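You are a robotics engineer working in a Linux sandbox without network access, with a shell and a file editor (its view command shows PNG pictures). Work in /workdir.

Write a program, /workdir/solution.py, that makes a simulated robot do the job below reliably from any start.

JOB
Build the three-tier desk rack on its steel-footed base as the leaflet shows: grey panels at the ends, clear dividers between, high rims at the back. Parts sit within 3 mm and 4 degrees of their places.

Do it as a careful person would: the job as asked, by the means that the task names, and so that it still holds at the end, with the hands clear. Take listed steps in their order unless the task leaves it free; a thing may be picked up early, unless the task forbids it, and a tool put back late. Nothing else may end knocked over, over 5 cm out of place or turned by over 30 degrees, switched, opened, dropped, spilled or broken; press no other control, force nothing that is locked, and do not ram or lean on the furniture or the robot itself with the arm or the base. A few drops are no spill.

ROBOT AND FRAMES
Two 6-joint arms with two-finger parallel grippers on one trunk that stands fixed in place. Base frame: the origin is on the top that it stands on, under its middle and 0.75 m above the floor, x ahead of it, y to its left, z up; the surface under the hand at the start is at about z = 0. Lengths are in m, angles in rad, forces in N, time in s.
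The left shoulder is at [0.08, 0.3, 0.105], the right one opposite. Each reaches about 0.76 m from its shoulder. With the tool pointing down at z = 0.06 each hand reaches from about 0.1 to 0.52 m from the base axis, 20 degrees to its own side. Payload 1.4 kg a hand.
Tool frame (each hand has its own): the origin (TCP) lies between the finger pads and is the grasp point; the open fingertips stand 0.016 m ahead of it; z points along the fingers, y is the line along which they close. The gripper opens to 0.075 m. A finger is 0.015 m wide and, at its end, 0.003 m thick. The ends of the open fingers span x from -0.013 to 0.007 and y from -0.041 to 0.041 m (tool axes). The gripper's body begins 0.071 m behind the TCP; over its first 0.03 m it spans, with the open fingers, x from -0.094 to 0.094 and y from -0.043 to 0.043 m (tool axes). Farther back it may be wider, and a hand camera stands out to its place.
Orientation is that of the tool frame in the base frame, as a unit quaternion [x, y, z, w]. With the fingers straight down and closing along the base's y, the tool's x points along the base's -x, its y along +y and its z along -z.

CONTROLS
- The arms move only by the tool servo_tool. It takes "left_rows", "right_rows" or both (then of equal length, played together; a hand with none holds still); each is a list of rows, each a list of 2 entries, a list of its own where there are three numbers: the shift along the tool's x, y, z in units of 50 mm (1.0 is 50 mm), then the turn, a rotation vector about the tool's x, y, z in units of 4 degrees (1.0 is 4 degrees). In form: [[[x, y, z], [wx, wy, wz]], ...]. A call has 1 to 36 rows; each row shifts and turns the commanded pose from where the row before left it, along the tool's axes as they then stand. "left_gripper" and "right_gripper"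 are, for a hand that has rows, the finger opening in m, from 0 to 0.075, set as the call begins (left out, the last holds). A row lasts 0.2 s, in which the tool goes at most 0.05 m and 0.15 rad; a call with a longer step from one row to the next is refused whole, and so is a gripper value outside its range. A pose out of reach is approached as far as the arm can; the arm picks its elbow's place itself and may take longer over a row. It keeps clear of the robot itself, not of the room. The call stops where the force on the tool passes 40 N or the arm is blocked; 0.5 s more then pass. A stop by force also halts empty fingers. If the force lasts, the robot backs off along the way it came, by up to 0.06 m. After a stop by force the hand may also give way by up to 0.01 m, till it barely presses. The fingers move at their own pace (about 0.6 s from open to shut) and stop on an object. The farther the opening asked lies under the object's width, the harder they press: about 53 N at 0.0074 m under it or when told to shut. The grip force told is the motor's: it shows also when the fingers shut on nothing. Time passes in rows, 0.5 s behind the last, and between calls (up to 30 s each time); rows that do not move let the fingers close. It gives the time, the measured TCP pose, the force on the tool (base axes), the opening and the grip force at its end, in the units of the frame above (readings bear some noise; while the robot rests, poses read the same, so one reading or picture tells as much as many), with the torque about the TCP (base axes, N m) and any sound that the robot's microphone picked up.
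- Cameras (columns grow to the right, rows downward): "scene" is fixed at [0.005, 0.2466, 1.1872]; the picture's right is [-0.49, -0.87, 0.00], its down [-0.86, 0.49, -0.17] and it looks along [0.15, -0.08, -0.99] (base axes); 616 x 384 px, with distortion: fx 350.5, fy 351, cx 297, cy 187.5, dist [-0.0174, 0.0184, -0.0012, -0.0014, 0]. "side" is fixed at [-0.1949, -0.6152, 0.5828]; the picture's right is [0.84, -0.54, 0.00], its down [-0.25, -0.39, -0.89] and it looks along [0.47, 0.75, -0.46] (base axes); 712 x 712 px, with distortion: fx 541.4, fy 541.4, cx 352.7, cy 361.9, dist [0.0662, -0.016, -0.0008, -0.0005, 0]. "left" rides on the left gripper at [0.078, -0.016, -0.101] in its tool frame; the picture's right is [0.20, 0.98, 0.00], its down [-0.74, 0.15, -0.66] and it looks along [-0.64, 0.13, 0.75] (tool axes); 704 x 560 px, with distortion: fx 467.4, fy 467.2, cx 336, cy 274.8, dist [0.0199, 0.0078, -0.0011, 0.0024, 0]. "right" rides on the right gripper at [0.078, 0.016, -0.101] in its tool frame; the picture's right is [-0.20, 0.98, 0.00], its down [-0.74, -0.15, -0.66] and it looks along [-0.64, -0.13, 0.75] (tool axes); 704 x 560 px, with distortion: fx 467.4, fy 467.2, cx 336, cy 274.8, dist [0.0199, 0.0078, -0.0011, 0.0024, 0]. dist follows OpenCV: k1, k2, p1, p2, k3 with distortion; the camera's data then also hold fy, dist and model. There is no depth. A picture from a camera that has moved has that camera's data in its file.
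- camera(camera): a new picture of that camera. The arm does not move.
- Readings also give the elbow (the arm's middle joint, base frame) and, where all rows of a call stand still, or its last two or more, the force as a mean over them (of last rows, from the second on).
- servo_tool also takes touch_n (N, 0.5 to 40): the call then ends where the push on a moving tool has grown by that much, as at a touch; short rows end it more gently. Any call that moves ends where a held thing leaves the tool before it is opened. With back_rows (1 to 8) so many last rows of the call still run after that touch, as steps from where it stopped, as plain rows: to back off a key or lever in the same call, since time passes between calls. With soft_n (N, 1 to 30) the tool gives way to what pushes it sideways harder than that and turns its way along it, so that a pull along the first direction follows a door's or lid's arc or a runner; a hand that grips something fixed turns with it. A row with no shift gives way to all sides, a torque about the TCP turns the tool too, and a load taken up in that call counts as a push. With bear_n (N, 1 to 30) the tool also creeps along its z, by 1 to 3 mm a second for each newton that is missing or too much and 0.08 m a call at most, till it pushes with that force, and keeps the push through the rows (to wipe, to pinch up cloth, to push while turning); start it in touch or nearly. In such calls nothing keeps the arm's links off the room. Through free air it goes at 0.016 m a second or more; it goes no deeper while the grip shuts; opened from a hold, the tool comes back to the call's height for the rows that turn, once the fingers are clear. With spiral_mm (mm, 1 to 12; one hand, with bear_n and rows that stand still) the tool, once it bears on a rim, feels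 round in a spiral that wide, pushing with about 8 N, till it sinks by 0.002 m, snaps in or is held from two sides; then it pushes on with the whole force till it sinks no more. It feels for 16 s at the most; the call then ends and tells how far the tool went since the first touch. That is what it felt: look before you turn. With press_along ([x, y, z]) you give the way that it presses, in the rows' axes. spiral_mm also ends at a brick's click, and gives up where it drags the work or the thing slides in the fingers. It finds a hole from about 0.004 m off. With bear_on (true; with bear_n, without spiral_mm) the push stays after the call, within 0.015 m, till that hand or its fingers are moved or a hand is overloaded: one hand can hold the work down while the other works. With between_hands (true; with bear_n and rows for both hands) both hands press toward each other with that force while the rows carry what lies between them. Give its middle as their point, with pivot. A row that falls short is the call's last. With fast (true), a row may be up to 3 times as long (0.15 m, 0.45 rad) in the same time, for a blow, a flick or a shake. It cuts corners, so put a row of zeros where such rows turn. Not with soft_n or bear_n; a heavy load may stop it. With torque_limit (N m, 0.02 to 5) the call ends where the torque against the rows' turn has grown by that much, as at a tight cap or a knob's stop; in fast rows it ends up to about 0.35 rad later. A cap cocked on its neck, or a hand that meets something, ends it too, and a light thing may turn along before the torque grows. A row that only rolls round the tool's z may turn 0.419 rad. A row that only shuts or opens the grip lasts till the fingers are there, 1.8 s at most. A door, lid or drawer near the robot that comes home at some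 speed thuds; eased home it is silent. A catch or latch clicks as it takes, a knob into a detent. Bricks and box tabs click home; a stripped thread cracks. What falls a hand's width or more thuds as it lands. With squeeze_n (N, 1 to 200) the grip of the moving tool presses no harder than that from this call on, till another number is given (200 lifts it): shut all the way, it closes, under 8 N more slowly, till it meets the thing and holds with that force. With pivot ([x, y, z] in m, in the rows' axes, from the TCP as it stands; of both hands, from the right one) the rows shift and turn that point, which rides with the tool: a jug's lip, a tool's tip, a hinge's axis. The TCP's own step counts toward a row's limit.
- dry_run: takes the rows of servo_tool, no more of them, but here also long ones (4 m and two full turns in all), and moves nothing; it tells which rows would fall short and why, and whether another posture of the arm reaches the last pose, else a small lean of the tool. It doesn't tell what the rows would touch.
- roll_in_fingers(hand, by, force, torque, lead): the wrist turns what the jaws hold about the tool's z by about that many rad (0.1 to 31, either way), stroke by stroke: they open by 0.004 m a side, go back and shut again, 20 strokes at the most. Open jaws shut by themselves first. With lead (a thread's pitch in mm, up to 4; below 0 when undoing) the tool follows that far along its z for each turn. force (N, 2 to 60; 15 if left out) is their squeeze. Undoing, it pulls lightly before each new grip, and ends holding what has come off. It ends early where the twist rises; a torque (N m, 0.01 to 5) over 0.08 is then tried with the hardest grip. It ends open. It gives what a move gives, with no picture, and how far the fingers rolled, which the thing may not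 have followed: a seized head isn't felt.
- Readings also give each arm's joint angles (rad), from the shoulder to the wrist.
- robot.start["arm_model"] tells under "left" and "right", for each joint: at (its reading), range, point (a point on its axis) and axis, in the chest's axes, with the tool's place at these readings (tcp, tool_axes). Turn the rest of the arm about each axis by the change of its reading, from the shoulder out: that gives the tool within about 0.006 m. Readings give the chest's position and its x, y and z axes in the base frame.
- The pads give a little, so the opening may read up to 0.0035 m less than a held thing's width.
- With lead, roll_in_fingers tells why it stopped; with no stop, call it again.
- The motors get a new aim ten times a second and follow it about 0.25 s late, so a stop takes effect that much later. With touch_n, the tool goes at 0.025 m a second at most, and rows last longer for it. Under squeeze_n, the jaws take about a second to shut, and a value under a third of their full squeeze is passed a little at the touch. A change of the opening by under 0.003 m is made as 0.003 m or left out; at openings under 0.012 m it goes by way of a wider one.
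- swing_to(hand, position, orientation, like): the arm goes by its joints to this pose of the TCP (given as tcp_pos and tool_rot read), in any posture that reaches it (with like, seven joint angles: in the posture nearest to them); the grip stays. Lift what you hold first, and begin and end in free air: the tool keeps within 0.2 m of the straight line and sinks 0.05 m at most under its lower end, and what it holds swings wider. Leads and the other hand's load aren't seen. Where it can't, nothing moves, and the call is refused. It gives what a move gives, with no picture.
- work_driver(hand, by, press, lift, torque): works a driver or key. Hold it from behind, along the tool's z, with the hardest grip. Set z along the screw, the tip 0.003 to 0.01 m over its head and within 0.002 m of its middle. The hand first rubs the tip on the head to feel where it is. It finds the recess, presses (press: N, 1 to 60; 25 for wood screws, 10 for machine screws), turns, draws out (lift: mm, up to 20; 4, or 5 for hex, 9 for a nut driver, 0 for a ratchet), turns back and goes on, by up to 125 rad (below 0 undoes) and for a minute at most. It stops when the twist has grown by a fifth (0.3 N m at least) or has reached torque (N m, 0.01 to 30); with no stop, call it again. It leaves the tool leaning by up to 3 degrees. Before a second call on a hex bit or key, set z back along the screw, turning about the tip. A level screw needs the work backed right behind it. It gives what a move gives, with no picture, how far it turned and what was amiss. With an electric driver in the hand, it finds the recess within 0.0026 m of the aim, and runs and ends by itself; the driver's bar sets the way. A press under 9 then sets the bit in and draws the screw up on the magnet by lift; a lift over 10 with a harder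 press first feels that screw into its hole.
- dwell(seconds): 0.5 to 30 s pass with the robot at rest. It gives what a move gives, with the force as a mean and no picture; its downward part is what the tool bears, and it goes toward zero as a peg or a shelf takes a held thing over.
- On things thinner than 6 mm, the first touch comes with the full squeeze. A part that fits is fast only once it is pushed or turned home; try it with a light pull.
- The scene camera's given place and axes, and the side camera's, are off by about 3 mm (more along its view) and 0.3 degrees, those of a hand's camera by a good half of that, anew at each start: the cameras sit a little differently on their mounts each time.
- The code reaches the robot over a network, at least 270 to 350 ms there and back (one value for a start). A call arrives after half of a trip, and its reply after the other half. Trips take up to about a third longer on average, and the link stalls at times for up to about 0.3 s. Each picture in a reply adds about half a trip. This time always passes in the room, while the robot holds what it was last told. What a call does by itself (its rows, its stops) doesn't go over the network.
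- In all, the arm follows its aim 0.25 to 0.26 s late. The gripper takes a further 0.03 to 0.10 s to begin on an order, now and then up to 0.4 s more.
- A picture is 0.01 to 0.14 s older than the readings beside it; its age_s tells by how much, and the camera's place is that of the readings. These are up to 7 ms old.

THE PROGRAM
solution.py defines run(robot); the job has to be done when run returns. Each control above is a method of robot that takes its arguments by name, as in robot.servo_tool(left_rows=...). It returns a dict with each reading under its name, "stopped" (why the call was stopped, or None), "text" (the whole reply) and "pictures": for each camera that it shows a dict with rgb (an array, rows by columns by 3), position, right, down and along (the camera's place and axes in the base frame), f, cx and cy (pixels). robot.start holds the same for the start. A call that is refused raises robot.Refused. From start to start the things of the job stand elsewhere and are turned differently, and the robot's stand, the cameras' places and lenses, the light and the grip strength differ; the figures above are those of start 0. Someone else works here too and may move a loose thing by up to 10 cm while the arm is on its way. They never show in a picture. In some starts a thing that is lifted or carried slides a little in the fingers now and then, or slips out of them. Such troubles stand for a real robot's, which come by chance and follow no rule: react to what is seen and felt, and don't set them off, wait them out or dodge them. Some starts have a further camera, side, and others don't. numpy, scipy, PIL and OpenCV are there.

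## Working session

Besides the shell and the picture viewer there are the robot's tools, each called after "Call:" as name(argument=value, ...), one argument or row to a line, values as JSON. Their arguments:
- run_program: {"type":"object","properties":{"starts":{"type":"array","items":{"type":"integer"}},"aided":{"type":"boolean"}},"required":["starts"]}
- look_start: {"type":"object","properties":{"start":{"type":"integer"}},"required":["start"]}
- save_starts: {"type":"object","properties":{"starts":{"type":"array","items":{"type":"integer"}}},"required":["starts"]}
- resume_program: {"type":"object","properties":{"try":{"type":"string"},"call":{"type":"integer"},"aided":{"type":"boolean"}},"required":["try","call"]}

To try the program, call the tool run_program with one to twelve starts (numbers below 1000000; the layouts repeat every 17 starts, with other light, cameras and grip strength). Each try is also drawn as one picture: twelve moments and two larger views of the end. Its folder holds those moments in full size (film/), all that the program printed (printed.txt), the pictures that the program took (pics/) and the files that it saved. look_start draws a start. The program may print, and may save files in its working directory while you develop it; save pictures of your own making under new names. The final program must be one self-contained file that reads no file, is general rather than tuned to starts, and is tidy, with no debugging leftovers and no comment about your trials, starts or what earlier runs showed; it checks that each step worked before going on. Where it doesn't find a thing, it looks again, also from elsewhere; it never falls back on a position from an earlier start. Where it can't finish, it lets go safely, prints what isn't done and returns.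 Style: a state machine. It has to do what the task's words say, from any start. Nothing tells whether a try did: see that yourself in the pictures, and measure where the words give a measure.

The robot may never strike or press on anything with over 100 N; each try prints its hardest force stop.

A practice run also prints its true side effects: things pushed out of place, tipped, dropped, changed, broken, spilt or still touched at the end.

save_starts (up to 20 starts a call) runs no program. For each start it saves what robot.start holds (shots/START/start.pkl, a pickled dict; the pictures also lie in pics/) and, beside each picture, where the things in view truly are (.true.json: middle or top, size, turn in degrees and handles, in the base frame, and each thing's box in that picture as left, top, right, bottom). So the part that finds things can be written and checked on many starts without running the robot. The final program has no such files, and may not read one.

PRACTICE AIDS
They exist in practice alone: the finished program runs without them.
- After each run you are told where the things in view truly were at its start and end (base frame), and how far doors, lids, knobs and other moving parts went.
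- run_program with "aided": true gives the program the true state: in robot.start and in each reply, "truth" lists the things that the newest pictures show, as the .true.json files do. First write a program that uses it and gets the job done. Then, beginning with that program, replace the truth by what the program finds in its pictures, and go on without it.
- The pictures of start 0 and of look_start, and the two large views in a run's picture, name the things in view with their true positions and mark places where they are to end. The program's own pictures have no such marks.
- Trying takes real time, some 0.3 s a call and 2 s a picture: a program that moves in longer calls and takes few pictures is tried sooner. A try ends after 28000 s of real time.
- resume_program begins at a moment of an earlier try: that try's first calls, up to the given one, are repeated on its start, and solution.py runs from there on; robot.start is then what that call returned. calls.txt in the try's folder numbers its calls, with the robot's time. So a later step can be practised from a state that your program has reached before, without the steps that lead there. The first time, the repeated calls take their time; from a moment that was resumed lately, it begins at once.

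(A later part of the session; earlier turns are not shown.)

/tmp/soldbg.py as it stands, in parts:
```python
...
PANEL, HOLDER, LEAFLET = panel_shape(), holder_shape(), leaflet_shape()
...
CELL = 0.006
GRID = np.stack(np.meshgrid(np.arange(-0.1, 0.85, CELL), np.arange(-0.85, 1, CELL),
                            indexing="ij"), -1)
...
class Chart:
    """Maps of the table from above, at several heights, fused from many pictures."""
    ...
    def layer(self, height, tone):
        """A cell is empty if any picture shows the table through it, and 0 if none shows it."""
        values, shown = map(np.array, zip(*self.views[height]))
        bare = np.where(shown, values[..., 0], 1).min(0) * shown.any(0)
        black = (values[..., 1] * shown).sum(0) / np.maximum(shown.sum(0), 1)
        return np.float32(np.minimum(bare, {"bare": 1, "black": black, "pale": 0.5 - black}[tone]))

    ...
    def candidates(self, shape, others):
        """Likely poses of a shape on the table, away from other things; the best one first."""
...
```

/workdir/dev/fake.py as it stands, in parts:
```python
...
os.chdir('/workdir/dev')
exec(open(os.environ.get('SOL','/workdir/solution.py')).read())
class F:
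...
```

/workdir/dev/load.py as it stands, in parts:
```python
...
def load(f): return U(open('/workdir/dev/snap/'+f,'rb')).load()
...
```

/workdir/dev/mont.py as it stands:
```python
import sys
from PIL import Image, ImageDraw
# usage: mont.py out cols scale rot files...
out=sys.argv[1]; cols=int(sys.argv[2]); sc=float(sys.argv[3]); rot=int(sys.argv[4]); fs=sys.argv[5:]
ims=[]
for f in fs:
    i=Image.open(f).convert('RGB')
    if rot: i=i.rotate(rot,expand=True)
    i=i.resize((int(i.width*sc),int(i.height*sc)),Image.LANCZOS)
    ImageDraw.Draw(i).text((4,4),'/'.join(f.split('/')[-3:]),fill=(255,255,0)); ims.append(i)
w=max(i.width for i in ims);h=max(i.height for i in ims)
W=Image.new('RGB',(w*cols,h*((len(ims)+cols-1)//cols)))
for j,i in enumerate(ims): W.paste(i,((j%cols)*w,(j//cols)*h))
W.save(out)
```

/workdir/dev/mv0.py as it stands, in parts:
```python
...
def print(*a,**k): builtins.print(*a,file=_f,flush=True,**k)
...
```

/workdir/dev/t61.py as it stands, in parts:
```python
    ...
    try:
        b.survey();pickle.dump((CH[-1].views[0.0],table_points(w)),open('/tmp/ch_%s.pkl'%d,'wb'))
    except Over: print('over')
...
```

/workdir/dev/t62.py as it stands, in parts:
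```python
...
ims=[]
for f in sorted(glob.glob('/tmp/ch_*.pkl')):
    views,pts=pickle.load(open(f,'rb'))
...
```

```bash
cd /workdir; cat dev/seatstat.py | head -30; for d in runs/022_*; do echo "$d moves $(grep -c '^####' $d/log.txt) seats $(grep -c '^== seat' $d/log.txt) sights $(grep -c '^== sight' $d/log.txt) $(tail -1 $d/log.txt)"; done; grep -nE '^==|chart|found|!!|holder|viewpoint|shades' runs/022_start211/log.txt | head -70 | cut -c1-190
```

```text
import sys,re,numpy as np
rows=[]
word=sys.argv[1]
for f in sys.argv[2:]:
    L=[l.rstrip() for l in open(f) if " fit " not in l]
    mv="";last=None
    for i,l in enumerate(L):
        if l.startswith("####"): mv=l
        if "-> off" in l: last=l
        if l.startswith("== seat") and any(w in mv.split(" by ")[0] for w in word.split(",")):
            j=i+1
            while not L[j].startswith(("==","!!")): j+=1
            body=[x for x in L[i+1:j] if " miss " in x]
            ok=L[j].startswith("== release")
            wig=any(" n21 " in x for x in body)
            t=re.search(r"true \(\[(.*?)\]",last); e=re.search(r"off \[(.*?)\|",last)
            if not t or not body: continue
            t=[float(x) for x in t.group(1).split(",")]; e=[float(x) for x in e.group(1).split()]
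            h=float(re.search(r"\] (-?\d+) on",mv).group(1))*np.pi/180
            m=np.array([float(x) for x in re.search(r"miss \[(.*?)\|",body[0]).group(1).split()])
            R=np.array([[np.cos(h),np.sin(h)],[-np.sin(h),np.cos(h)]])
            rows.append((f.split("/")[1],ok,wig,t,e,(R@m[:2]).round(1),m[2],mv))
print(len(rows),"seats; direct",sum(r[1] and not r[2] for r in rows),"by wiggle",sum(r[1] and r[2] for r in rows),"failed",sum(not r[1] for r in rows))
for r in rows:
    if r[2] or not r[1]: print(r[0],"ok " if r[1] else "BAD","true",r[3][:2],"est",r[4][:2],"miss",r[5],r[6],r[7][10:40],r[7].split(" to ")[1])
D=np.array([r[3][:2]+r[4][:2]+list(r[5]) for r in rows if r[1] and not r[2]])
print("direct: mean",D.mean(0).round(2),"sd",D.std(0).round(2))
runs/022_start200 moves 11 seats 8 sights 8 real 2645.0405502319336 rss 311
runs/022_start211 moves 9 seats 9 sights 9 real 3152.4204857349396 rss 309
runs/022_start212 moves 10 seats 8 sights 8 real 2581.9021620750427 rss 296
runs/022_start213 moves 10 seats 8 sights 8 real 2447.3462681770325 rss 293
runs/022_start214 moves 12 seats 8 sights 8 real 2725.6608080863953 rss 296
runs/022_start215 moves 9 seats 9 sights 9 real 2521.4544184207916 rss 305
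runs/022_start216 moves 9 seats 8 sights 8 real 2184.2982082366943 rss 302
runs/022_start221 moves 11 seats 8 sights 8 real 2707.9343180656433 rss 293
runs/022_start244 moves 12 seats 8 sights 8 real 2729.998160123825 rss 284
1:== begin  #0 t0 real 0
4:== survey  #4 t8 real 10
9:   chart tray 4 views ['0.59 (0.15 0.69 -108)', '0.56 (0.17 0.76 -108)']
23:   chart tray 4 views ['0.39 (0.42 0.75 -165)', '0.37 (0.51 0.74 -138)', '0.34 (0.48 0.76 -162)', '0.34 (0.06 0.06 -135)']
37:   chart tray 4 views ['0.34 (0.06 0.06 -135)', '0.29 (0.13 -0.25 -147)', '0.29 (0.21 -0.20 -144)', '0.27 (0.18 -0.23 -144)']
51:   chart leaflet 4 views ['0.56 (0.63 -0.45 0)', '0.46 (0.48 -0.45 0)', '0.44 (0.57 -0.45 0)', '0.40 (0.75 -0.48 -138)']
56:   chart holder 4 views ['0.35 (0.30 -0.54 -180)', '0.35 (0.01 -0.54 -180)', '0.34 (0.34 -0.54 -180)', '0.34 (0.26 -0.54 -180)']
57:   #12 fit scene holder     x7 score 0.07 sup   19/ 264 d [  1.3 -10.3  -8.0 |  0.22  0.17  2.88] need 34 3.7s
58:   #12 fit side  holder     x7 score 0.24 sup   80/ 281 d [ -3.0 -45.4  -3.4 |  0.27 -0.22  9.46] need 33 2.9s
59:   #12 fit scene holder     x7 score 0.18 sup   66/ 275 d [ 39.1 -35.5 -22.1 | -1.31 -0.13  6.89] need 35 2.6s
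60:   #12 fit side  holder     x7 score 0.16 sup   49/ 304 d [-10.3  -2.1   4.0 |  0.38  0.11  0.25] need 33 3.5s
61:   #12 fit scene holder     x7 score 0.10 sup   35/ 258 d [ 15.1 -39.9  -8.4 | -0.40  0.20  2.05] need 33 2.1s
62:   #12 fit side  holder     x7 score 0.25 sup   80/ 277 d [  0.7 -66.0 -21.6 |  0.34 -0.50  9.27] need 33 3.5s
63:   #12 fit scene holder     x7 score 0.11 sup   32/ 269 d [ -3.4 -14.6  -3.3 | -0.14  0.05  1.47] need 34 2.5s
64:   #12 fit side  holder     x7 score 0.26 sup   84/ 284 d [-15.8 -30.0   5.2 |  0.20 -0.27 10.30] need 33 3.2s
65:   #12 fit scene holder     x7 score 0.11 sup   33/ 275 d [  2.7 -11.9   0.1 | -0.08  0.38  3.27] need 34 2.8s
66:   #12 fit side  holder     x7 score 0.29 sup   90/ 287 d [ -9.6 -19.6   5.2 |  0.17 -0.43  9.97] need 33 3.1s
67:   #12 fit scene holder     x7 score 0.13 sup   56/ 282 d [ 24.6 -43.1  -4.5 |  0.37 -0.40 -6.42] need 34 2.9s
68:   #12 fit side  holder     x7 score 0.21 sup   64/ 291 d [-11.4  -5.7   0.4 | -0.28 -0.44  3.37] need 33 2.8s
69:   #12 fit scene holder     x7 score 0.06 sup   18/ 264 d [ -0.7 -11.4  -3.3 | -0.18  0.02  2.11] need 34 2.3s
70:   #12 fit side  holder     x7 score 0.25 sup   90/ 281 d [  1.9 -59.5 -20.7 |  0.07 -0.49  9.34] need 33 4.1s
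71:   #12 fit scene holder     x7 score 0.07 sup   19/ 264 d [  3.1  -9.9  -6.9 |  0.19  0.15  2.87] need 34 3.3s
72:   #12 fit side  holder     x7 score 0.23 sup   74/ 281 d [-14.0 -31.6  10.0 |  0.42 -0.26  2.66] need 33 3.1s
88:   #22 fit right holder     x7 score 0.15 sup   82/ 474 d [ 66.3  38.5  10.9 |  1.08  0.23  0.31] need 73 2.1s
91:   #24 fit right holder     x7 score 0.16 sup   86/ 460 d [-43.8  61.2   6.6 |  6.76  0.00  0.52] need 91 2.6s
92:   chart tray 10 views ['0.73 (0.14 0.72 -102)', '0.72 (0.14 0.69 -102)', '0.71 (0.27 0.37 -105)', '0.69 (0.15 0.75 -102)']
106:   chart tray 10 views ['0.71 (0.27 0.37 -105)', '0.67 (0.26 0.33 -108)', '0.62 (0.44 0.74 -162)', '0.54 (0.49 0.76 -159)']
120:   chart tray 10 views ['0.62 (0.44 0.74 -162)', '0.54 (0.49 0.76 -159)']
134:   chart leaflet 10 views ['0.73 (0.59 0.04 -99)']
139:   chart holder 10 views ['0.42 (0.81 -0.74 -90)', '0.41 (0.45 -0.47 -174)', '0.36 (0.53 -0.46 -174)', '0.36 (0.49 -0.46 -174)']
140:   #24 fit scene holder     x7 score 0.09 sup    1/  11 d [ -1.6   1.1   1.3 |  0.02  0.03 -0.29] need 31 0.4s
141:   #24 fit side  holder     x7 score 0.08 sup    1/  10 d [  0.0  -0.6  -0.5 | -0.00 -0.02  0.12] need 31 0.4s
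142:   #24 fit scene holder     x7 score 0.07 sup   18/ 232 d [ -8.1   5.1   4.5 | -0.04 -0.22  3.16] need 32 2.4s
143:   #24 fit side  holder     x7 score 0.19 sup   56/ 260 d [ -3.5 -15.9  -6.7 | -0.51 -0.16  8.80] need 31 2.7s
144:   #24 fit scene holder     x7 score 0.07 sup   26/ 219 d [ 23.8 -25.7 -12.0 | -0.11  0.52 -4.45] need 31 2.8s
145:   #24 fit side  holder     x7 score 0.12 sup   33/ 255 d [  1.5  -8.7  -4.3 |  0.30  0.01 -2.27] need 31 4.3s
146:   #24 fit scene holder     x7 score 0.08 sup   17/ 226 d [ -2.9   0.6  -0.2 | -0.08 -0.15  1.75] need 31 3.8s
147:   #24 fit side  holder     x7 score 0.22 sup   58/ 257 d [ -7.4 -18.2  -7.6 |  0.02 -0.21  3.07] need 31 3.5s
148:   #24 fit scene holder     x7 score 0.06 sup   14/ 215 d [ -4.4  -5.7   0.5 | -0.08 -0.33 -2.03] need 31 3.2s
149:   #24 fit side  holder     x7 score 0.09 sup   22/ 252 d [  1.2  -4.7  -4.1 | -0.23 -0.12  1.38] need 31 2.9s
150:   #24 fit scene holder     x7 score 0.08 sup   24/ 263 d [ -6.7 -12.1  -4.3 |  0.38  0.16  3.15] need 33 2.8s
151:   #24 fit side  holder     x7 score 0.23 sup   72/ 280 d [ -6.7 -33.1   6.0 |  0.40 -0.11  3.24] need 32 2.8s
152:   #24 fit scene holder     x7 score 0.09 sup    2/  11 d [ -1.6   1.6   1.5 |  0.02  0.04 -0.35] need 31 0.3s
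153:   #24 fit side  holder     x7 score 0.08 sup    1/  10 d [  0.5  -0.6  -0.5 | -0.00 -0.02  0.14] need 31 0.3s
154:   #24 fit scene holder     x7 score 0.09 sup    1/  11 d [ -1.6   1.4   1.2 |  0.02  0.03 -0.32] need 31 0.4s
155:   #24 fit side  holder     x7 score 0.08 sup    1/  10 d [ -0.0  -0.7  -0.4 | -0.00 -0.02  0.14] need 31 0.3s
156:== identify  #24 t97 real 330
157:   viewpoint left ['shelf'] cost 0.27 [ 1.41 -0.06  1.88  0.98 -0.06 -1.74] 1.7s
158:   viewpoint right ['shelf'] cost 1.74 [1.26 0.81 0.93 0.4  0.11 0.33] 1.0s
165:   viewpoint left ['shelf'] cost 0.34 [ 1.62  0.38  1.19  1.43 -0.3   1.27] 3.9s
166:   viewpoint right ['shelf'] cost 2.63 [ 1.34  0.37  1.61  0.08 -0.01  0.63] 1.6s
173:   viewpoint left ['shelf'] cost 0.32 [ 0.59 -0.5   2.1   1.37 -0.26 -0.75] 2.2s
174:   viewpoint right ['shelf'] cost 0.36 [ 0.94  0.86  0.95  0.97  0.71 -1.03] 2.7s
182:   viewpoint left ['shelf'] cost 0.34 [ 1.07  0.36  1.53  0.77 -0.39  0.14] 2.3s
183:   viewpoint right ['shelf'] cost 2.77 [0.99 0.82 0.92 0.36 0.8  0.1 ] 1.6s
189:   viewpoint left ['panel', 'panel'] cost 6.82 [ 1.07  0.37  1.52  0.79 -0.39  0.14] 0.4s
190:   viewpoint right ['panel', 'panel'] cost 3.22 [-0.72  0.98  1.36 -0.69  0.56 -1.77] 3.2s
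192:   #34 fit right holder     x7 score 0.08 sup   72/ 891 d [ -0.1  -1.4   5.7 |  0.05 -2.08  1.66] need 118 6.5s
193:   #34 fit right holder     x7 score 0.10 sup   82/ 791 d [ -0.3  -3.3   4.6 |  0.09 -2.47  1.09] need 119 5.9s
194:   #34 fit right holder     x7 score 0.07 sup   62/ 860 d [  1.4   0.4   7.0 |  0.07 -2.33  1.26] need 114 7.3s
195:   #34 fit right holder     x7 score 0.08 sup   72/ 891 d [  0.1   1.4   5.7 | -0.05  2.09  1.66] need 118 6.2s
196:   #34 fit right holder     x7 score 0.08 sup   72/ 891 d [ -0.1  -1.4   5.7 |  0.05 -2.08  1.66] need 118 6.1s
198:   #34 fit right holder     x7 score 0.08 sup   72/ 891 d [  0.1   1.4   5.7 | -0.05  2.09  1.66] need 118 6.7s
199:   #34 fit right holder     x7 score 0.08 sup   72/ 891 d [  0.3   1.5   5.8 | -0.06  2.04  1.73] need 122 wide 5.3s
200:   viewpoint left ['panel', 'panel'] cost inf None 0.3s
201:   viewpoint right ['panel', 'panel'] cost 3.16 [-0.64  0.79  0.9   0.58  0.37  0.65] 4.4s
203:   #36 fit right holder     x7 score 0.03 sup   23/ 873 d [ -0.6  -2.8  -3.3 |  0.06 -0.82 -1.07] need 114 7.3s
204:   #36 fit right holder     x7 score 0.03 sup   24/ 846 d [ -2.4  -2.7  -3.9 |  0.06 -0.12 -1.86] need 118 5.3s
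205:   #36 fit right holder     x7 score 0.02 sup   23/ 895 d [  1.5  -2.3  -0.8 | -0.40 -1.87 -0.86] need 109 5.5s
206:   #36 fit right holder     x7 score 0.03 sup   23/ 873 d [  0.7   2.7  -3.3 | -0.04  0.77 -1.19] need 114 4.6s
```

```bash
cd /workdir; n=$(grep -n '!! TROUBLE' runs/022_start214/log.txt | cut -d: -f1); sed -n "$((n-22)),$((n+32))p" runs/022_start214/log.txt | grep -v 'leaflet\|holder' | cut -c1-200
```

```text
   #287 fit right shelf      x1 score 0.89 sup   80/  95 d [ -0.0   1.4  -0.9 |  0.07  0.11  0.16] need 30 0.3s
   #287 fit right base       x8 score 0.83 sup  447/ 531 d [  0.5  -0.2   0.1 | -0.18 -0.05  0.18] need 31 0.4s
   #287 fit right clear divider x1 score 0.68 sup   77/ 118 d [  0.2   0.2   0.1 | -0.16  0.03  0.08] need 27 0.1s
   #287 fit right clear divider x1 score 0.69 sup   77/ 118 d [  0.2   0.3  -0.0 | -0.20  0.03  0.09] need 38 wide 0.1s
   -> off [  0.1   0.1   0.1 | -0.15  0.03  0.07] doubt [0.7 0.8 0.8] in hand  true ([-0.2, -0.5, -0.4], 'yaw', 0.0, 'tilt', 0)
== choose  #287 t852 real 2285
#### move shelf by left lean 0 grip [0.    0.049 0.046] q 0.30 to [0.278 0.199 0.   ] 49 on None
== approach  #287 t852 real 2287
   #288 t859 l n7 at [0.1794 0.1719 0.1172] miss [  1.0  -0.9   0.5 |  0.02 -0.37 -0.35] dq [-4  2 -3 -2  6 -2] F [-0.5, 0.5, 1.2] w 0.0275
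   #289 fit left  shelf      x1 score 0.83 sup  648/ 767 d [ -0.0   0.0  -0.0 |  0.18  0.04  0.43] need 31 0.5s
   #289 fit left  base       x8 score 0.75 sup   47/  58 d [  0.5  -0.0   0.2 |  0.14  0.03  0.01] need 25 0.2s
   -> rel [ -0.7   0.8 -70.4 | -0.62 -0.00  0.33] doubt [0.7 0.8 0.9] true ([0.229, 0.175, 0.025], 96.0, 0, 'est', [0.227, 0.178, 0.025])
   #290 t863 l n6 at [0.178  0.1738 0.0741] miss [ -0.5   0.9   0.4 |  0.21  0.12  0.12] dq [ 1  0 -1  5  0  1] F [-0.1, 0.7, 0.9] w 0.0275
   #291 fit left  shelf      x1 score 0.78 sup  643/ 814 d [ -0.6  -0.6   0.0 | -0.00  0.17  0.12] need 31 0.7s
   #291 fit left  base       x8 score 0.73 sup   22/  26 d [  0.3   0.3  -0.2 | -0.07  0.02  0.03] need 25 0.5s
   -> rel [  1.3  -0.7 -27.2 |  0.00  0.25 -0.26] doubt [0.6 0.7 0.9] true ([0.229, 0.175, 0.025], 96.0, 0, 'est', [0.227, 0.178, 0.025])
   #292 t866 l n4 at [0.1783 0.1727 0.0476] miss [ -0.4  -0.2   0.9 | -0.14  0.16  0.13] dq [ 1 -2 -3  4 -4  1] F [-0.3, -0.6, 1.8] w 0.0275
   #293 fit left  shelf      x1 score 0.75 sup  571/ 753 d [ -0.5  -0.1   0.3 | -0.00  0.06  0.06] need 31 0.6s
   #293 fit left  base       x8 score 0.69 sup   12/  12 d [  0.1   0.0  -0.0 | -0.01 -0.00  0.01] need 26 0.3s
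   -> rel [  0.6   0.0  -0.4 | -0.10 -0.01 -0.36] doubt [0.6 0.7 0.8] true ([0.229, 0.175, 0.025], 96.0, 0, 'est', [0.227, 0.178, 0.025])
== grasp  #293 t866 real 2316
   #295 servo_tool | stopped in row 8 (left hand): the held thing left the tool; the commanded pose is now the measured one
!! TROUBLE the shelf has left the fingers
== recover  #295 t872 real 2327
   viewpoint left ['shelf'] cost 0.30 [-1.01 -0.24  2.16  1.21 -0.02 -0.47] 0.5s
   viewpoint right ['shelf'] cost 0.45 [0.62 0.58 1.41 1.07 0.8  1.82] 0.5s
   #300 fit scene base       x8 score 0.68 sup   85/ 120 d [  0.3  -4.8   3.2 |  0.02  0.45  0.88] need 23 0.1s
   #300 fit side  base       x8 score 0.73 sup  536/ 721 d [  0.8  -5.1   1.6 | -0.34 -0.04 -0.16] need 24 2.1s
   #300 fit left  base       x8 score 0.82 sup   38/  44 d [ -0.2   2.4  -1.1 | -0.17  0.45  0.46] need 29 0.5s
   #300 fit scene shelf      x1 score 0.39 sup    8/  12 d [ -4.0  -8.8   4.2 | -0.03  0.11  7.71] need 26 0.2s
   #300 fit left  shelf      x1 score 0.04 sup   30/ 686 d [  0.7   0.8  -0.8 | -0.07 -0.13 -0.45] need 121 0.4s
   #300 fit scene shelf      x1 score 0.41 sup    7/  12 d [-18.9   2.4   1.1 |  0.01 -0.08 -0.46] need 26 0.1s
   #300 fit left  shelf      x1 score 0.04 sup   28/ 602 d [  0.4   1.0   0.6 | -0.05  0.19 -0.34] need 128 0.5s
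   #300 fit scene shelf      x1 score 0.40 sup    8/  14 d [ -3.9 -22.1   5.1 |  0.00  0.08  4.87] need 26 0.2s
   #300 fit left  shelf      x1 score 0.39 sup  371/ 528 d [ -1.1 -41.9   5.2 | -1.88 -0.55  0.16] need 139 0.5s
   #300 fit scene shelf      x1 score 0.42 sup    9/  16 d [  3.9  -1.3   0.8 | -0.02  0.11  5.85] need 26 0.2s
   #300 fit left  shelf      x1 score 0.05 sup   37/ 708 d [ -0.5   0.0  -0.1 |  0.08  0.25 -0.57] need 124 0.7s
   #300 fit scene shelf      x1 score 0.33 sup    5/  10 d [  2.5  13.7  -2.8 |  0.08  0.03  1.59] need 26 0.1s
   #300 fit left  shelf      x1 score 0.72 sup  631/ 715 d [ -6.4 -53.9   0.7 | -0.07  0.05 -0.41] need 126 0.6s
   #300 fit scene shelf      x1 score 0.55 sup   10/  16 d [ -3.2 -16.4   1.6 | -0.02 -0.00  1.17] need 26 0.2s
   #300 fit side  shelf      x1 score 0.09 sup    2/  10 d [ 24.2 -14.7   1.0 |  0.01  0.13  3.21] need 27 0.1s
   #300 fit left  shelf      x1 score 0.55 sup  432/ 566 d [ -8.1 -25.1   0.6 | -0.16 -0.31 -0.34] need 134 0.4s
   #300 fit scene shelf      x1 score 0.48 sup    9/  15 d [ -6.0   7.8   1.3 | -0.05 -0.01 -0.65] need 26 0.1s
   #300 fit side  shelf      x1 score 0.00 sup    0/   8 d [  0.0  -0.0  -0.0 |  0.00  0.00  0.00] need 46 0.1s
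   #300 fit left  shelf      x1 score 0.68 sup  480/ 695 d [  1.3   3.8   0.5 |  0.01  0.29 -0.47] need 133 0.4s
   #300 fit scene shelf      x1 score 0.53 sup   12/  20 d [ -4.0 -49.3   5.9 |  0.07 -0.00  1.31] need 27 0.1s
   #300 fit side  shelf      x1 score 0.26 sup    4/  10 d [-18.1   7.1  -0.4 |  0.01 -0.08 -2.36] need 34 0.1s
   #300 fit left  shelf      x1 score 0.16 sup  283/ 713 d [ -7.7 -61.5   1.6 | -1.55 -1.63  1.20] need 120 0.4s
   #300 fit scene shelf      x1 score 0.53 sup   10/  18 d [ -1.1 -25.9   1.6 |  0.01 -0.02 -0.17] need 26 0.1s
   #300 fit side  shelf      x1 score 0.31 sup   12/   8 d [ 27.8 -10.6   0.9 | -0.00  0.19  6.56] need 32 0.1s
   #300 fit left  shelf      x1 score 0.58 sup  505/ 825 d [-24.9 -33.0   0.0 | -0.05 -0.59 -0.26] need 125 0.4s
```

```bash
cd /workdir; grep -nE '^==|chart|found|!!|shades' runs/022_start211/log.txt | sed -n 13,36p | cut -c1-230; ls runs/022_start211/pics | grep png | head -16 | tr '\n' ' '; python dev/mont.py /tmp/m.png 4 0.5 0 $(ls runs/022_start211/pics/*.png | sed -n 5,14p)
```

```text
156:== identify  #24 t97 real 330
222:!! TROUBLE the holder is not where it should be
223:== recover  #38 t217 real 709
225:== survey  #39 t232 real 721
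231:   chart holder 4 views ['0.31 (0.30 0.04 -87)', '0.30 (-0.03 -0.02 -135)', '0.30 (0.02 0.53 -105)', '0.30 (0.46 -0.51 -147)']
269:   chart holder 10 views ['0.57 (0.30 0.03 -90)', '0.47 (0.30 -0.01 -90)', '0.43 (0.45 -0.47 -177)', '0.41 (0.30 0.08 -90)']
284:== identify  #60 t314 real 898
298:   shades [('shelf', -0.89, 75), ('base', 1.0, 42), ('shelf', -1.0, 101), ('holde', 0.0, 0), ('grey ', 0.07, 2), ('clear', 0.4, 2), ('grey ', -0.07, 2), ('grey ', -0.22, 2), ('clear', 0.36, 2), ('grey ', -0.13, 2)]
299:   found shelf [0.1335 0.7111 0.0003] -103.1
300:   found base [0.264  0.3558 0.0078] 72.8
301:   found shelf [ 0.4283  0.7335 -0.    ] -167.4
302:   found holder [ 0.2954  0.0326 -0.0003] -89.8
303:   found leaflet [0.5755 0.06   0.    ] -101.9
304:== choose  #62 t332 real 936
306:== approach  #62 t332 real 989
319:== grasp  #68 t376 real 1048
326:== carry  #71 t383 real 1065
328:== set_down  #72 t392 real 1079
336:== release  #76 t400 real 1096
338:== check  #79 t406 real 1104
343:== choose  #80 t406 real 1108
345:== approach  #80 t406 real 1108
365:== grasp  #86 t424 real 1140
372:== carry  #89 t433 real 1157
000_left.png 000_right.png 000_scene.png 000_side.png 010_scene.png 011_side.png 016_scene.png 017_side.png 020_left.png 023_left.png 026_left.png 028_right.png 031_right.png 034_right.png 037_left.png 040_left.png 
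```

View /tmp/m.png

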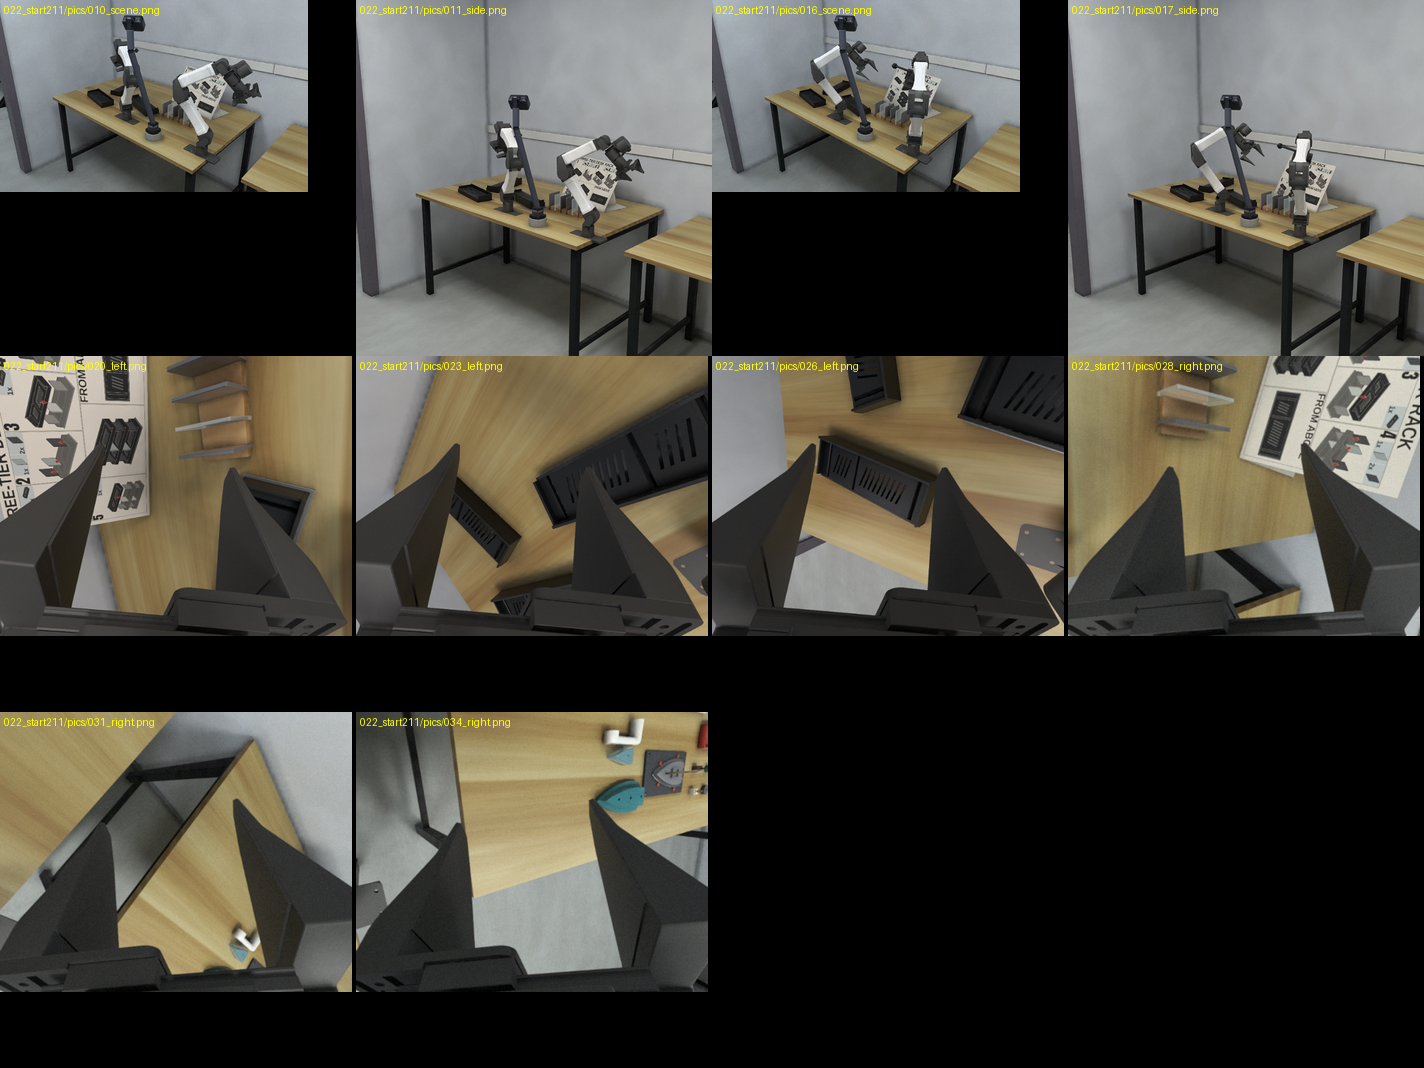

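```bash
cd /workdir/dev; export OMP_NUM_THREADS=1 OPENBLAS_NUM_THREADS=1; cp ../solution.py /tmp/soldbg.py; sed -i "s#pickle.dump((CH\[-1\].views\[0.0\],table_points(w)),open('/tmp/ch_%s.pkl'%d,'wb'))#pickle.dump((CH[-1].views[0.0],table_points(w)),open('/tmp/ch_%s.pkl'%d,'wb'));pickle.dump(CH[-1].views,open('/tmp/full_%s.pkl'%d,'wb'))#" t61.py; time (printf '%s\n' 022_start2{11,12,13,14,15,16,21,44} | xargs -P2 -n2 python t61.py /tmp/soldbg.py 2>&1 | tail -3)
cat > t65.py <<'EOF'
import glob,pickle
exec(open('/workdir/solution.py').read())
ims=[]
for f in sorted(glob.glob('/tmp/ch_*.pkl')):
    views,pts=pickle.load(open(f,'rb'))
    c=lambda p:np.int32((p-GRID[0,0])[:,::-1]/CELL)
    for k,col in ((len(views),(255,0,0)),(len(views)-6,(0,255,0))):
        values,shown=map(np.array,zip(*views[:k]))
        wood=((values[...,0]<0)&shown).any(0)
        if k==len(views): im=np.zeros(wood.shape+(3,),np.uint8);im[shown.any(0)]=(90,90,90);im[wood]=(0,80,160)
        else: im[wood]=(0,160,200)
        n,lab,st,_=cv2.connectedComponentsWithStats(cv2.erode(np.uint8(wood),np.ones((5,5))))
        big=lab==1+st[1:,4].argmax()
        cv2.polylines(im,[cv2.convexHull(cv2.findNonZero(np.uint8(big)))],True,col)
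    im=np.ascontiguousarray(im[::-1,::-1]);cv2.putText(im,f[-7:-4],(2,12),0,.4,(255,255,255));ims.append(im)
while len(ims)%4: ims.append(ims[0]*0)
cv2.imwrite('/tmp/m.png',np.vstack([np.hstack(ims[i:i+4]) for i in range(0,len(ims),4)]))
EOF
python t65.py
```

```text
real	3m53.037s
user	7m17.961s
sys	0m1.084s
```

View /tmp/m.png

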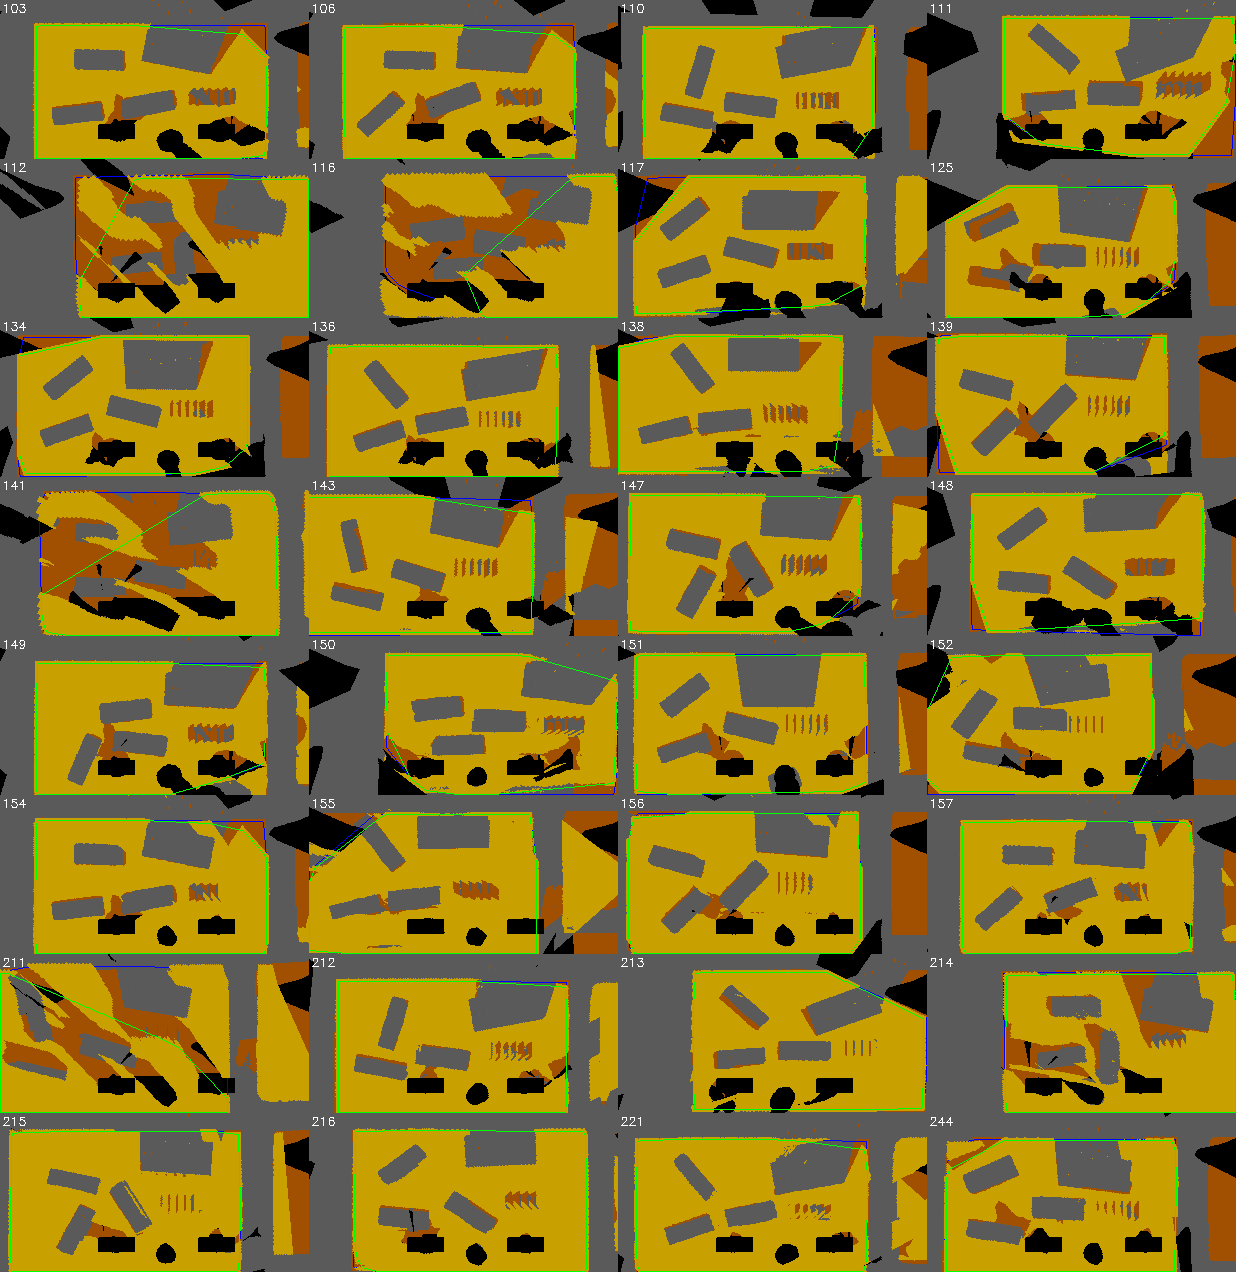

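```bash
cd /workdir/dev; export OMP_NUM_THREADS=1 OPENBLAS_NUM_THREADS=1; cat > t66.py <<'EOF'
import glob,pickle
exec(open('/workdir/src/a_geometry.py').read()+''.join(open(f).read() for f in sorted(glob.glob('/workdir/src/[b-z]_*.py'))))
for f in sorted(glob.glob('/tmp/full_*.pkl')):
  for k in (4,10):
    C=Chart();V=pickle.load(open(f,'rb'));C.views={h:v[:len(v)-10+k] for h,v in V.items()}
    wood=C.layer(0,'bare')<0
    n,lab,st,_=cv2.connectedComponentsWithStats(cv2.erode(np.uint8(wood),np.ones((5,5))))
    mask=cv2.fillConvexPoly(np.zeros(wood.shape,np.uint8),cv2.convexHull(cv2.findNonZero(np.uint8(lab==1+st[1:,4].argmax()))),1)
    out=[]
    for shape in (HOLDER,LEAFLET):
        C.candidates(shape,[]);s=C.scores[shape][0]
        for m in (1-mask,mask):
            i=np.unravel_index((s*m).argmax(),s.shape);out.append('%.2f (%.2f %.2f)'%(s[i],*GRID[i]))
    print(f[-7:-4],k,'holder off/on',*out[:2],'| leaflet off/on',*out[2:])
EOF
python t66.py; cd ..; sed -n 73,91p runs/022_start211/log.txt | cut -c1-150;  sed -n 9,55p runs/022_start211/log.txt | cut -c1-130 | grep -v "^.*fit" 
```

```text
211 4 holder off/on 0.35 (0.30 -0.54) 0.34 (0.54 0.75) | leaflet off/on 0.56 (0.63 -0.45) 0.38 (0.22 0.71)
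211 10 holder off/on 0.42 (0.81 -0.74) 0.49 (0.25 0.28) | leaflet off/on 0.52 (0.63 -0.44) 0.73 (0.59 0.04)
212 4 holder off/on 0.39 (0.28 -0.64) 0.69 (0.25 -0.18) | leaflet off/on 0.53 (0.65 -0.65) 0.81 (0.52 -0.18)
212 10 holder off/on 0.47 (0.28 -0.57) 0.58 (0.21 0.17) | leaflet off/on 0.56 (0.64 -0.65) 0.84 (0.52 -0.18)
213 4 holder off/on 0.43 (0.78 -0.02) 0.74 (0.28 -0.16) | leaflet off/on 0.46 (0.12 0.65) 0.88 (0.52 -0.35)
213 10 holder off/on 0.41 (0.79 -0.06) 0.76 (0.23 0.22) | leaflet off/on 0.47 (0.12 0.65) 0.85 (0.52 -0.35)
214 4 holder off/on 0.27 (-0.06 0.88) 0.34 (0.34 -0.09) | leaflet off/on 0.43 (0.04 0.64) 0.54 (0.43 -0.51)
214 10 holder off/on 0.27 (-0.06 0.88) 0.47 (0.21 0.20) | leaflet off/on 0.52 (0.12 0.64) 0.74 (0.52 -0.49)
215 4 holder off/on 0.41 (0.01 0.96) 0.69 (0.28 -0.08) | leaflet off/on 0.65 (0.26 -0.54) 0.71 (0.58 -0.06)
215 10 holder off/on 0.45 (0.33 -0.49) 0.66 (0.24 0.19) | leaflet off/on 0.50 (0.10 -0.54) 0.74 (0.58 -0.06)
216 4 holder off/on 0.34 (0.30 -0.75) 0.81 (0.30 -0.28) | leaflet off/on 0.53 (0.12 0.84) 0.73 (0.63 -0.15)
216 10 holder off/on 0.35 (0.22 -0.75) 0.69 (0.22 0.01) | leaflet off/on 0.59 (0.12 0.85) 0.75 (0.63 -0.15)
221 4 holder off/on 0.48 (-0.06 -0.74) 0.63 (0.25 -0.12) | leaflet off/on 0.44 (0.67 -0.24) 0.83 (0.49 -0.12)
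221 10 holder off/on 0.50 (0.24 -0.53) 0.60 (0.23 0.18) | leaflet off/on 0.47 (0.63 -0.60) 0.84 (0.49 -0.12)
244 4 holder off/on 0.37 (0.36 -0.51) 0.64 (0.24 -0.13) | leaflet off/on 0.48 (0.12 1.00) 0.83 (0.49 -0.01)
244 10 holder off/on 0.43 (0.31 -0.54) 0.55 (0.24 0.18) | leaflet off/on 0.45 (0.64 -0.60) 0.83 (0.49 -0.02)
   #13 t67 l n2 at [0.1997 0.1247 0.3328] miss [ -1.4   0.1   0.5 |  0.23 -0.28 -0.58] dq [ -2   0  -4   4  -1 -10] F [-1.0, 0.4, -2.4] w 0.0750
   #14 fit left  shelf      x11 score 0.01 sup    3/ 221 d [ -0.3  -0.0  -0.2 | -0.02  0.23  0.13] need 112 wide 3.6s
   #14 fit left  shelf      x1 score 0.01 sup    3/ 221 d [  1.2  -1.1  -1.7 |  0.06 -0.14  0.22] need 93 0.8s
   #15 t73 l n11 at [0.2844 0.3024 0.3305] miss [ -0.7   1.0  -1.8 |  0.04  0.37 -0.12] dq [ 10   1   3   4  -6 -11] F [0.4, -1.7, 1.5] w 0.0750
   #16 fit left  shelf      x11 score 0.83 sup  361/ 404 d [ 25.7  -1.9 -10.6 |  2.97 -0.91 -0.36] need 76 wide 5.1s
   #16 fit left  shelf      x1 score 0.81 sup   59/  72 d [  1.0   0.6   0.5 |  0.80  0.17  0.46] need 28 0.4s
   #16 fit left  shelf      x1 score 0.87 sup  317/ 344 d [  5.0   8.1   0.1 | -0.02 -0.01 -1.67] need 44 2.2s
   #17 t81 l n10 at [0.2138 0.4673 0.3337] miss [  1.5  -2.8   0.0 |  0.14  0.05 -0.62] dq [-15  -5   2   1   4   2] F [1.6, -0.4, 3.0] w 0.0750
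   #18 fit left  shelf      x11 score 0.78 sup  731/ 911 d [ -7.9 -10.5   3.0 | -0.68  0.64 -0.27] need 40 wide 4.4s
   #18 fit left  shelf      x1 score 0.76 sup  520/ 676 d [  0.3  -0.1   2.8 |  0.65 -0.35 -0.02] need 27 2.1s
   #18 fit left  shelf      x1 score 0.86 sup  225/ 252 d [  1.1   1.0  -3.3 | -0.15 -0.32 -0.29] need 25 1.0s
   #19 t86 r n2 at [ 0.2008 -0.1252  0.3319] miss [ -0.3  -0.6  -0.5 | -0.39 -0.10 -0.09] dq [ 5  0 -2  4 -9  0] F [1.1, -1.2, -1.1] w 0.0750
   #21 t90 r n11 at [ 0.2831 -0.3028  0.3336] miss [ -2.0  -1.3   1.3 | -0.50 -0.37 -0.12] dq [-10  -7  -1   1   1  10] F [0.5, 0.6, 0.5] w 0.0750
   #22 fit right shelf      x11 score 0.30 sup   81/ 539 d [ -9.5 -14.8   4.3 | -8.88 -0.66 -7.11] need 97 wide 4.8s
   #22 fit right leaflet    x1 score 0.68 sup   44/  66 d [  2.7   1.8   6.3 | -6.01  0.52 -0.22] need 99 0.5s
   #22 fit right holder     x7 score 0.15 sup   82/ 474 d [ 66.3  38.5  10.9 |  1.08  0.23  0.31] need 73 2.1s
   #23 t97 r n10 at [ 0.2071 -0.4714  0.3338] miss [ -0.4  -1.4   1.4 | -0.55  0.02 -0.06] dq [-3  0 -2 -6 -1  4] F [0.5, 1.4, 2.2] w 0.0750
   #24 fit right shelf      x11 score 0.18 sup   60/ 460 d [ -7.9  35.2 -63.3 |  2.35 -0.13  1.53] need 131 wide 4.5s
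   #24 fit right holder     x7 score 0.16 sup   86/ 460 d [-43.8  61.2   6.6 |  6.76  0.00  0.52] need 91 2.6s
   chart tray 4 views ['0.59 (0.15 0.69 -108)', '0.56 (0.17 0.76 -108)']
   face margin 0.46 heading -108
   chart tray 4 views ['0.39 (0.42 0.75 -165)', '0.37 (0.51 0.74 -138)', '0.34 (0.48 0.76 -162)', '0.34 (0.06 0.06 -135)']
   face margin 0.69 heading -165
   chart tray 4 views ['0.34 (0.06 0.06 -135)', '0.29 (0.13 -0.25 -147)', '0.29 (0.21 -0.20 -144)', '0.27 (0.18 -0.23 -144)']
   face margin 0.17 heading 45
   chart leaflet 4 views ['0.56 (0.63 -0.45 0)', '0.46 (0.48 -0.45 0)', '0.44 (0.57 -0.45 0)', '0.40 (0.75 -0.48 -138)']
```

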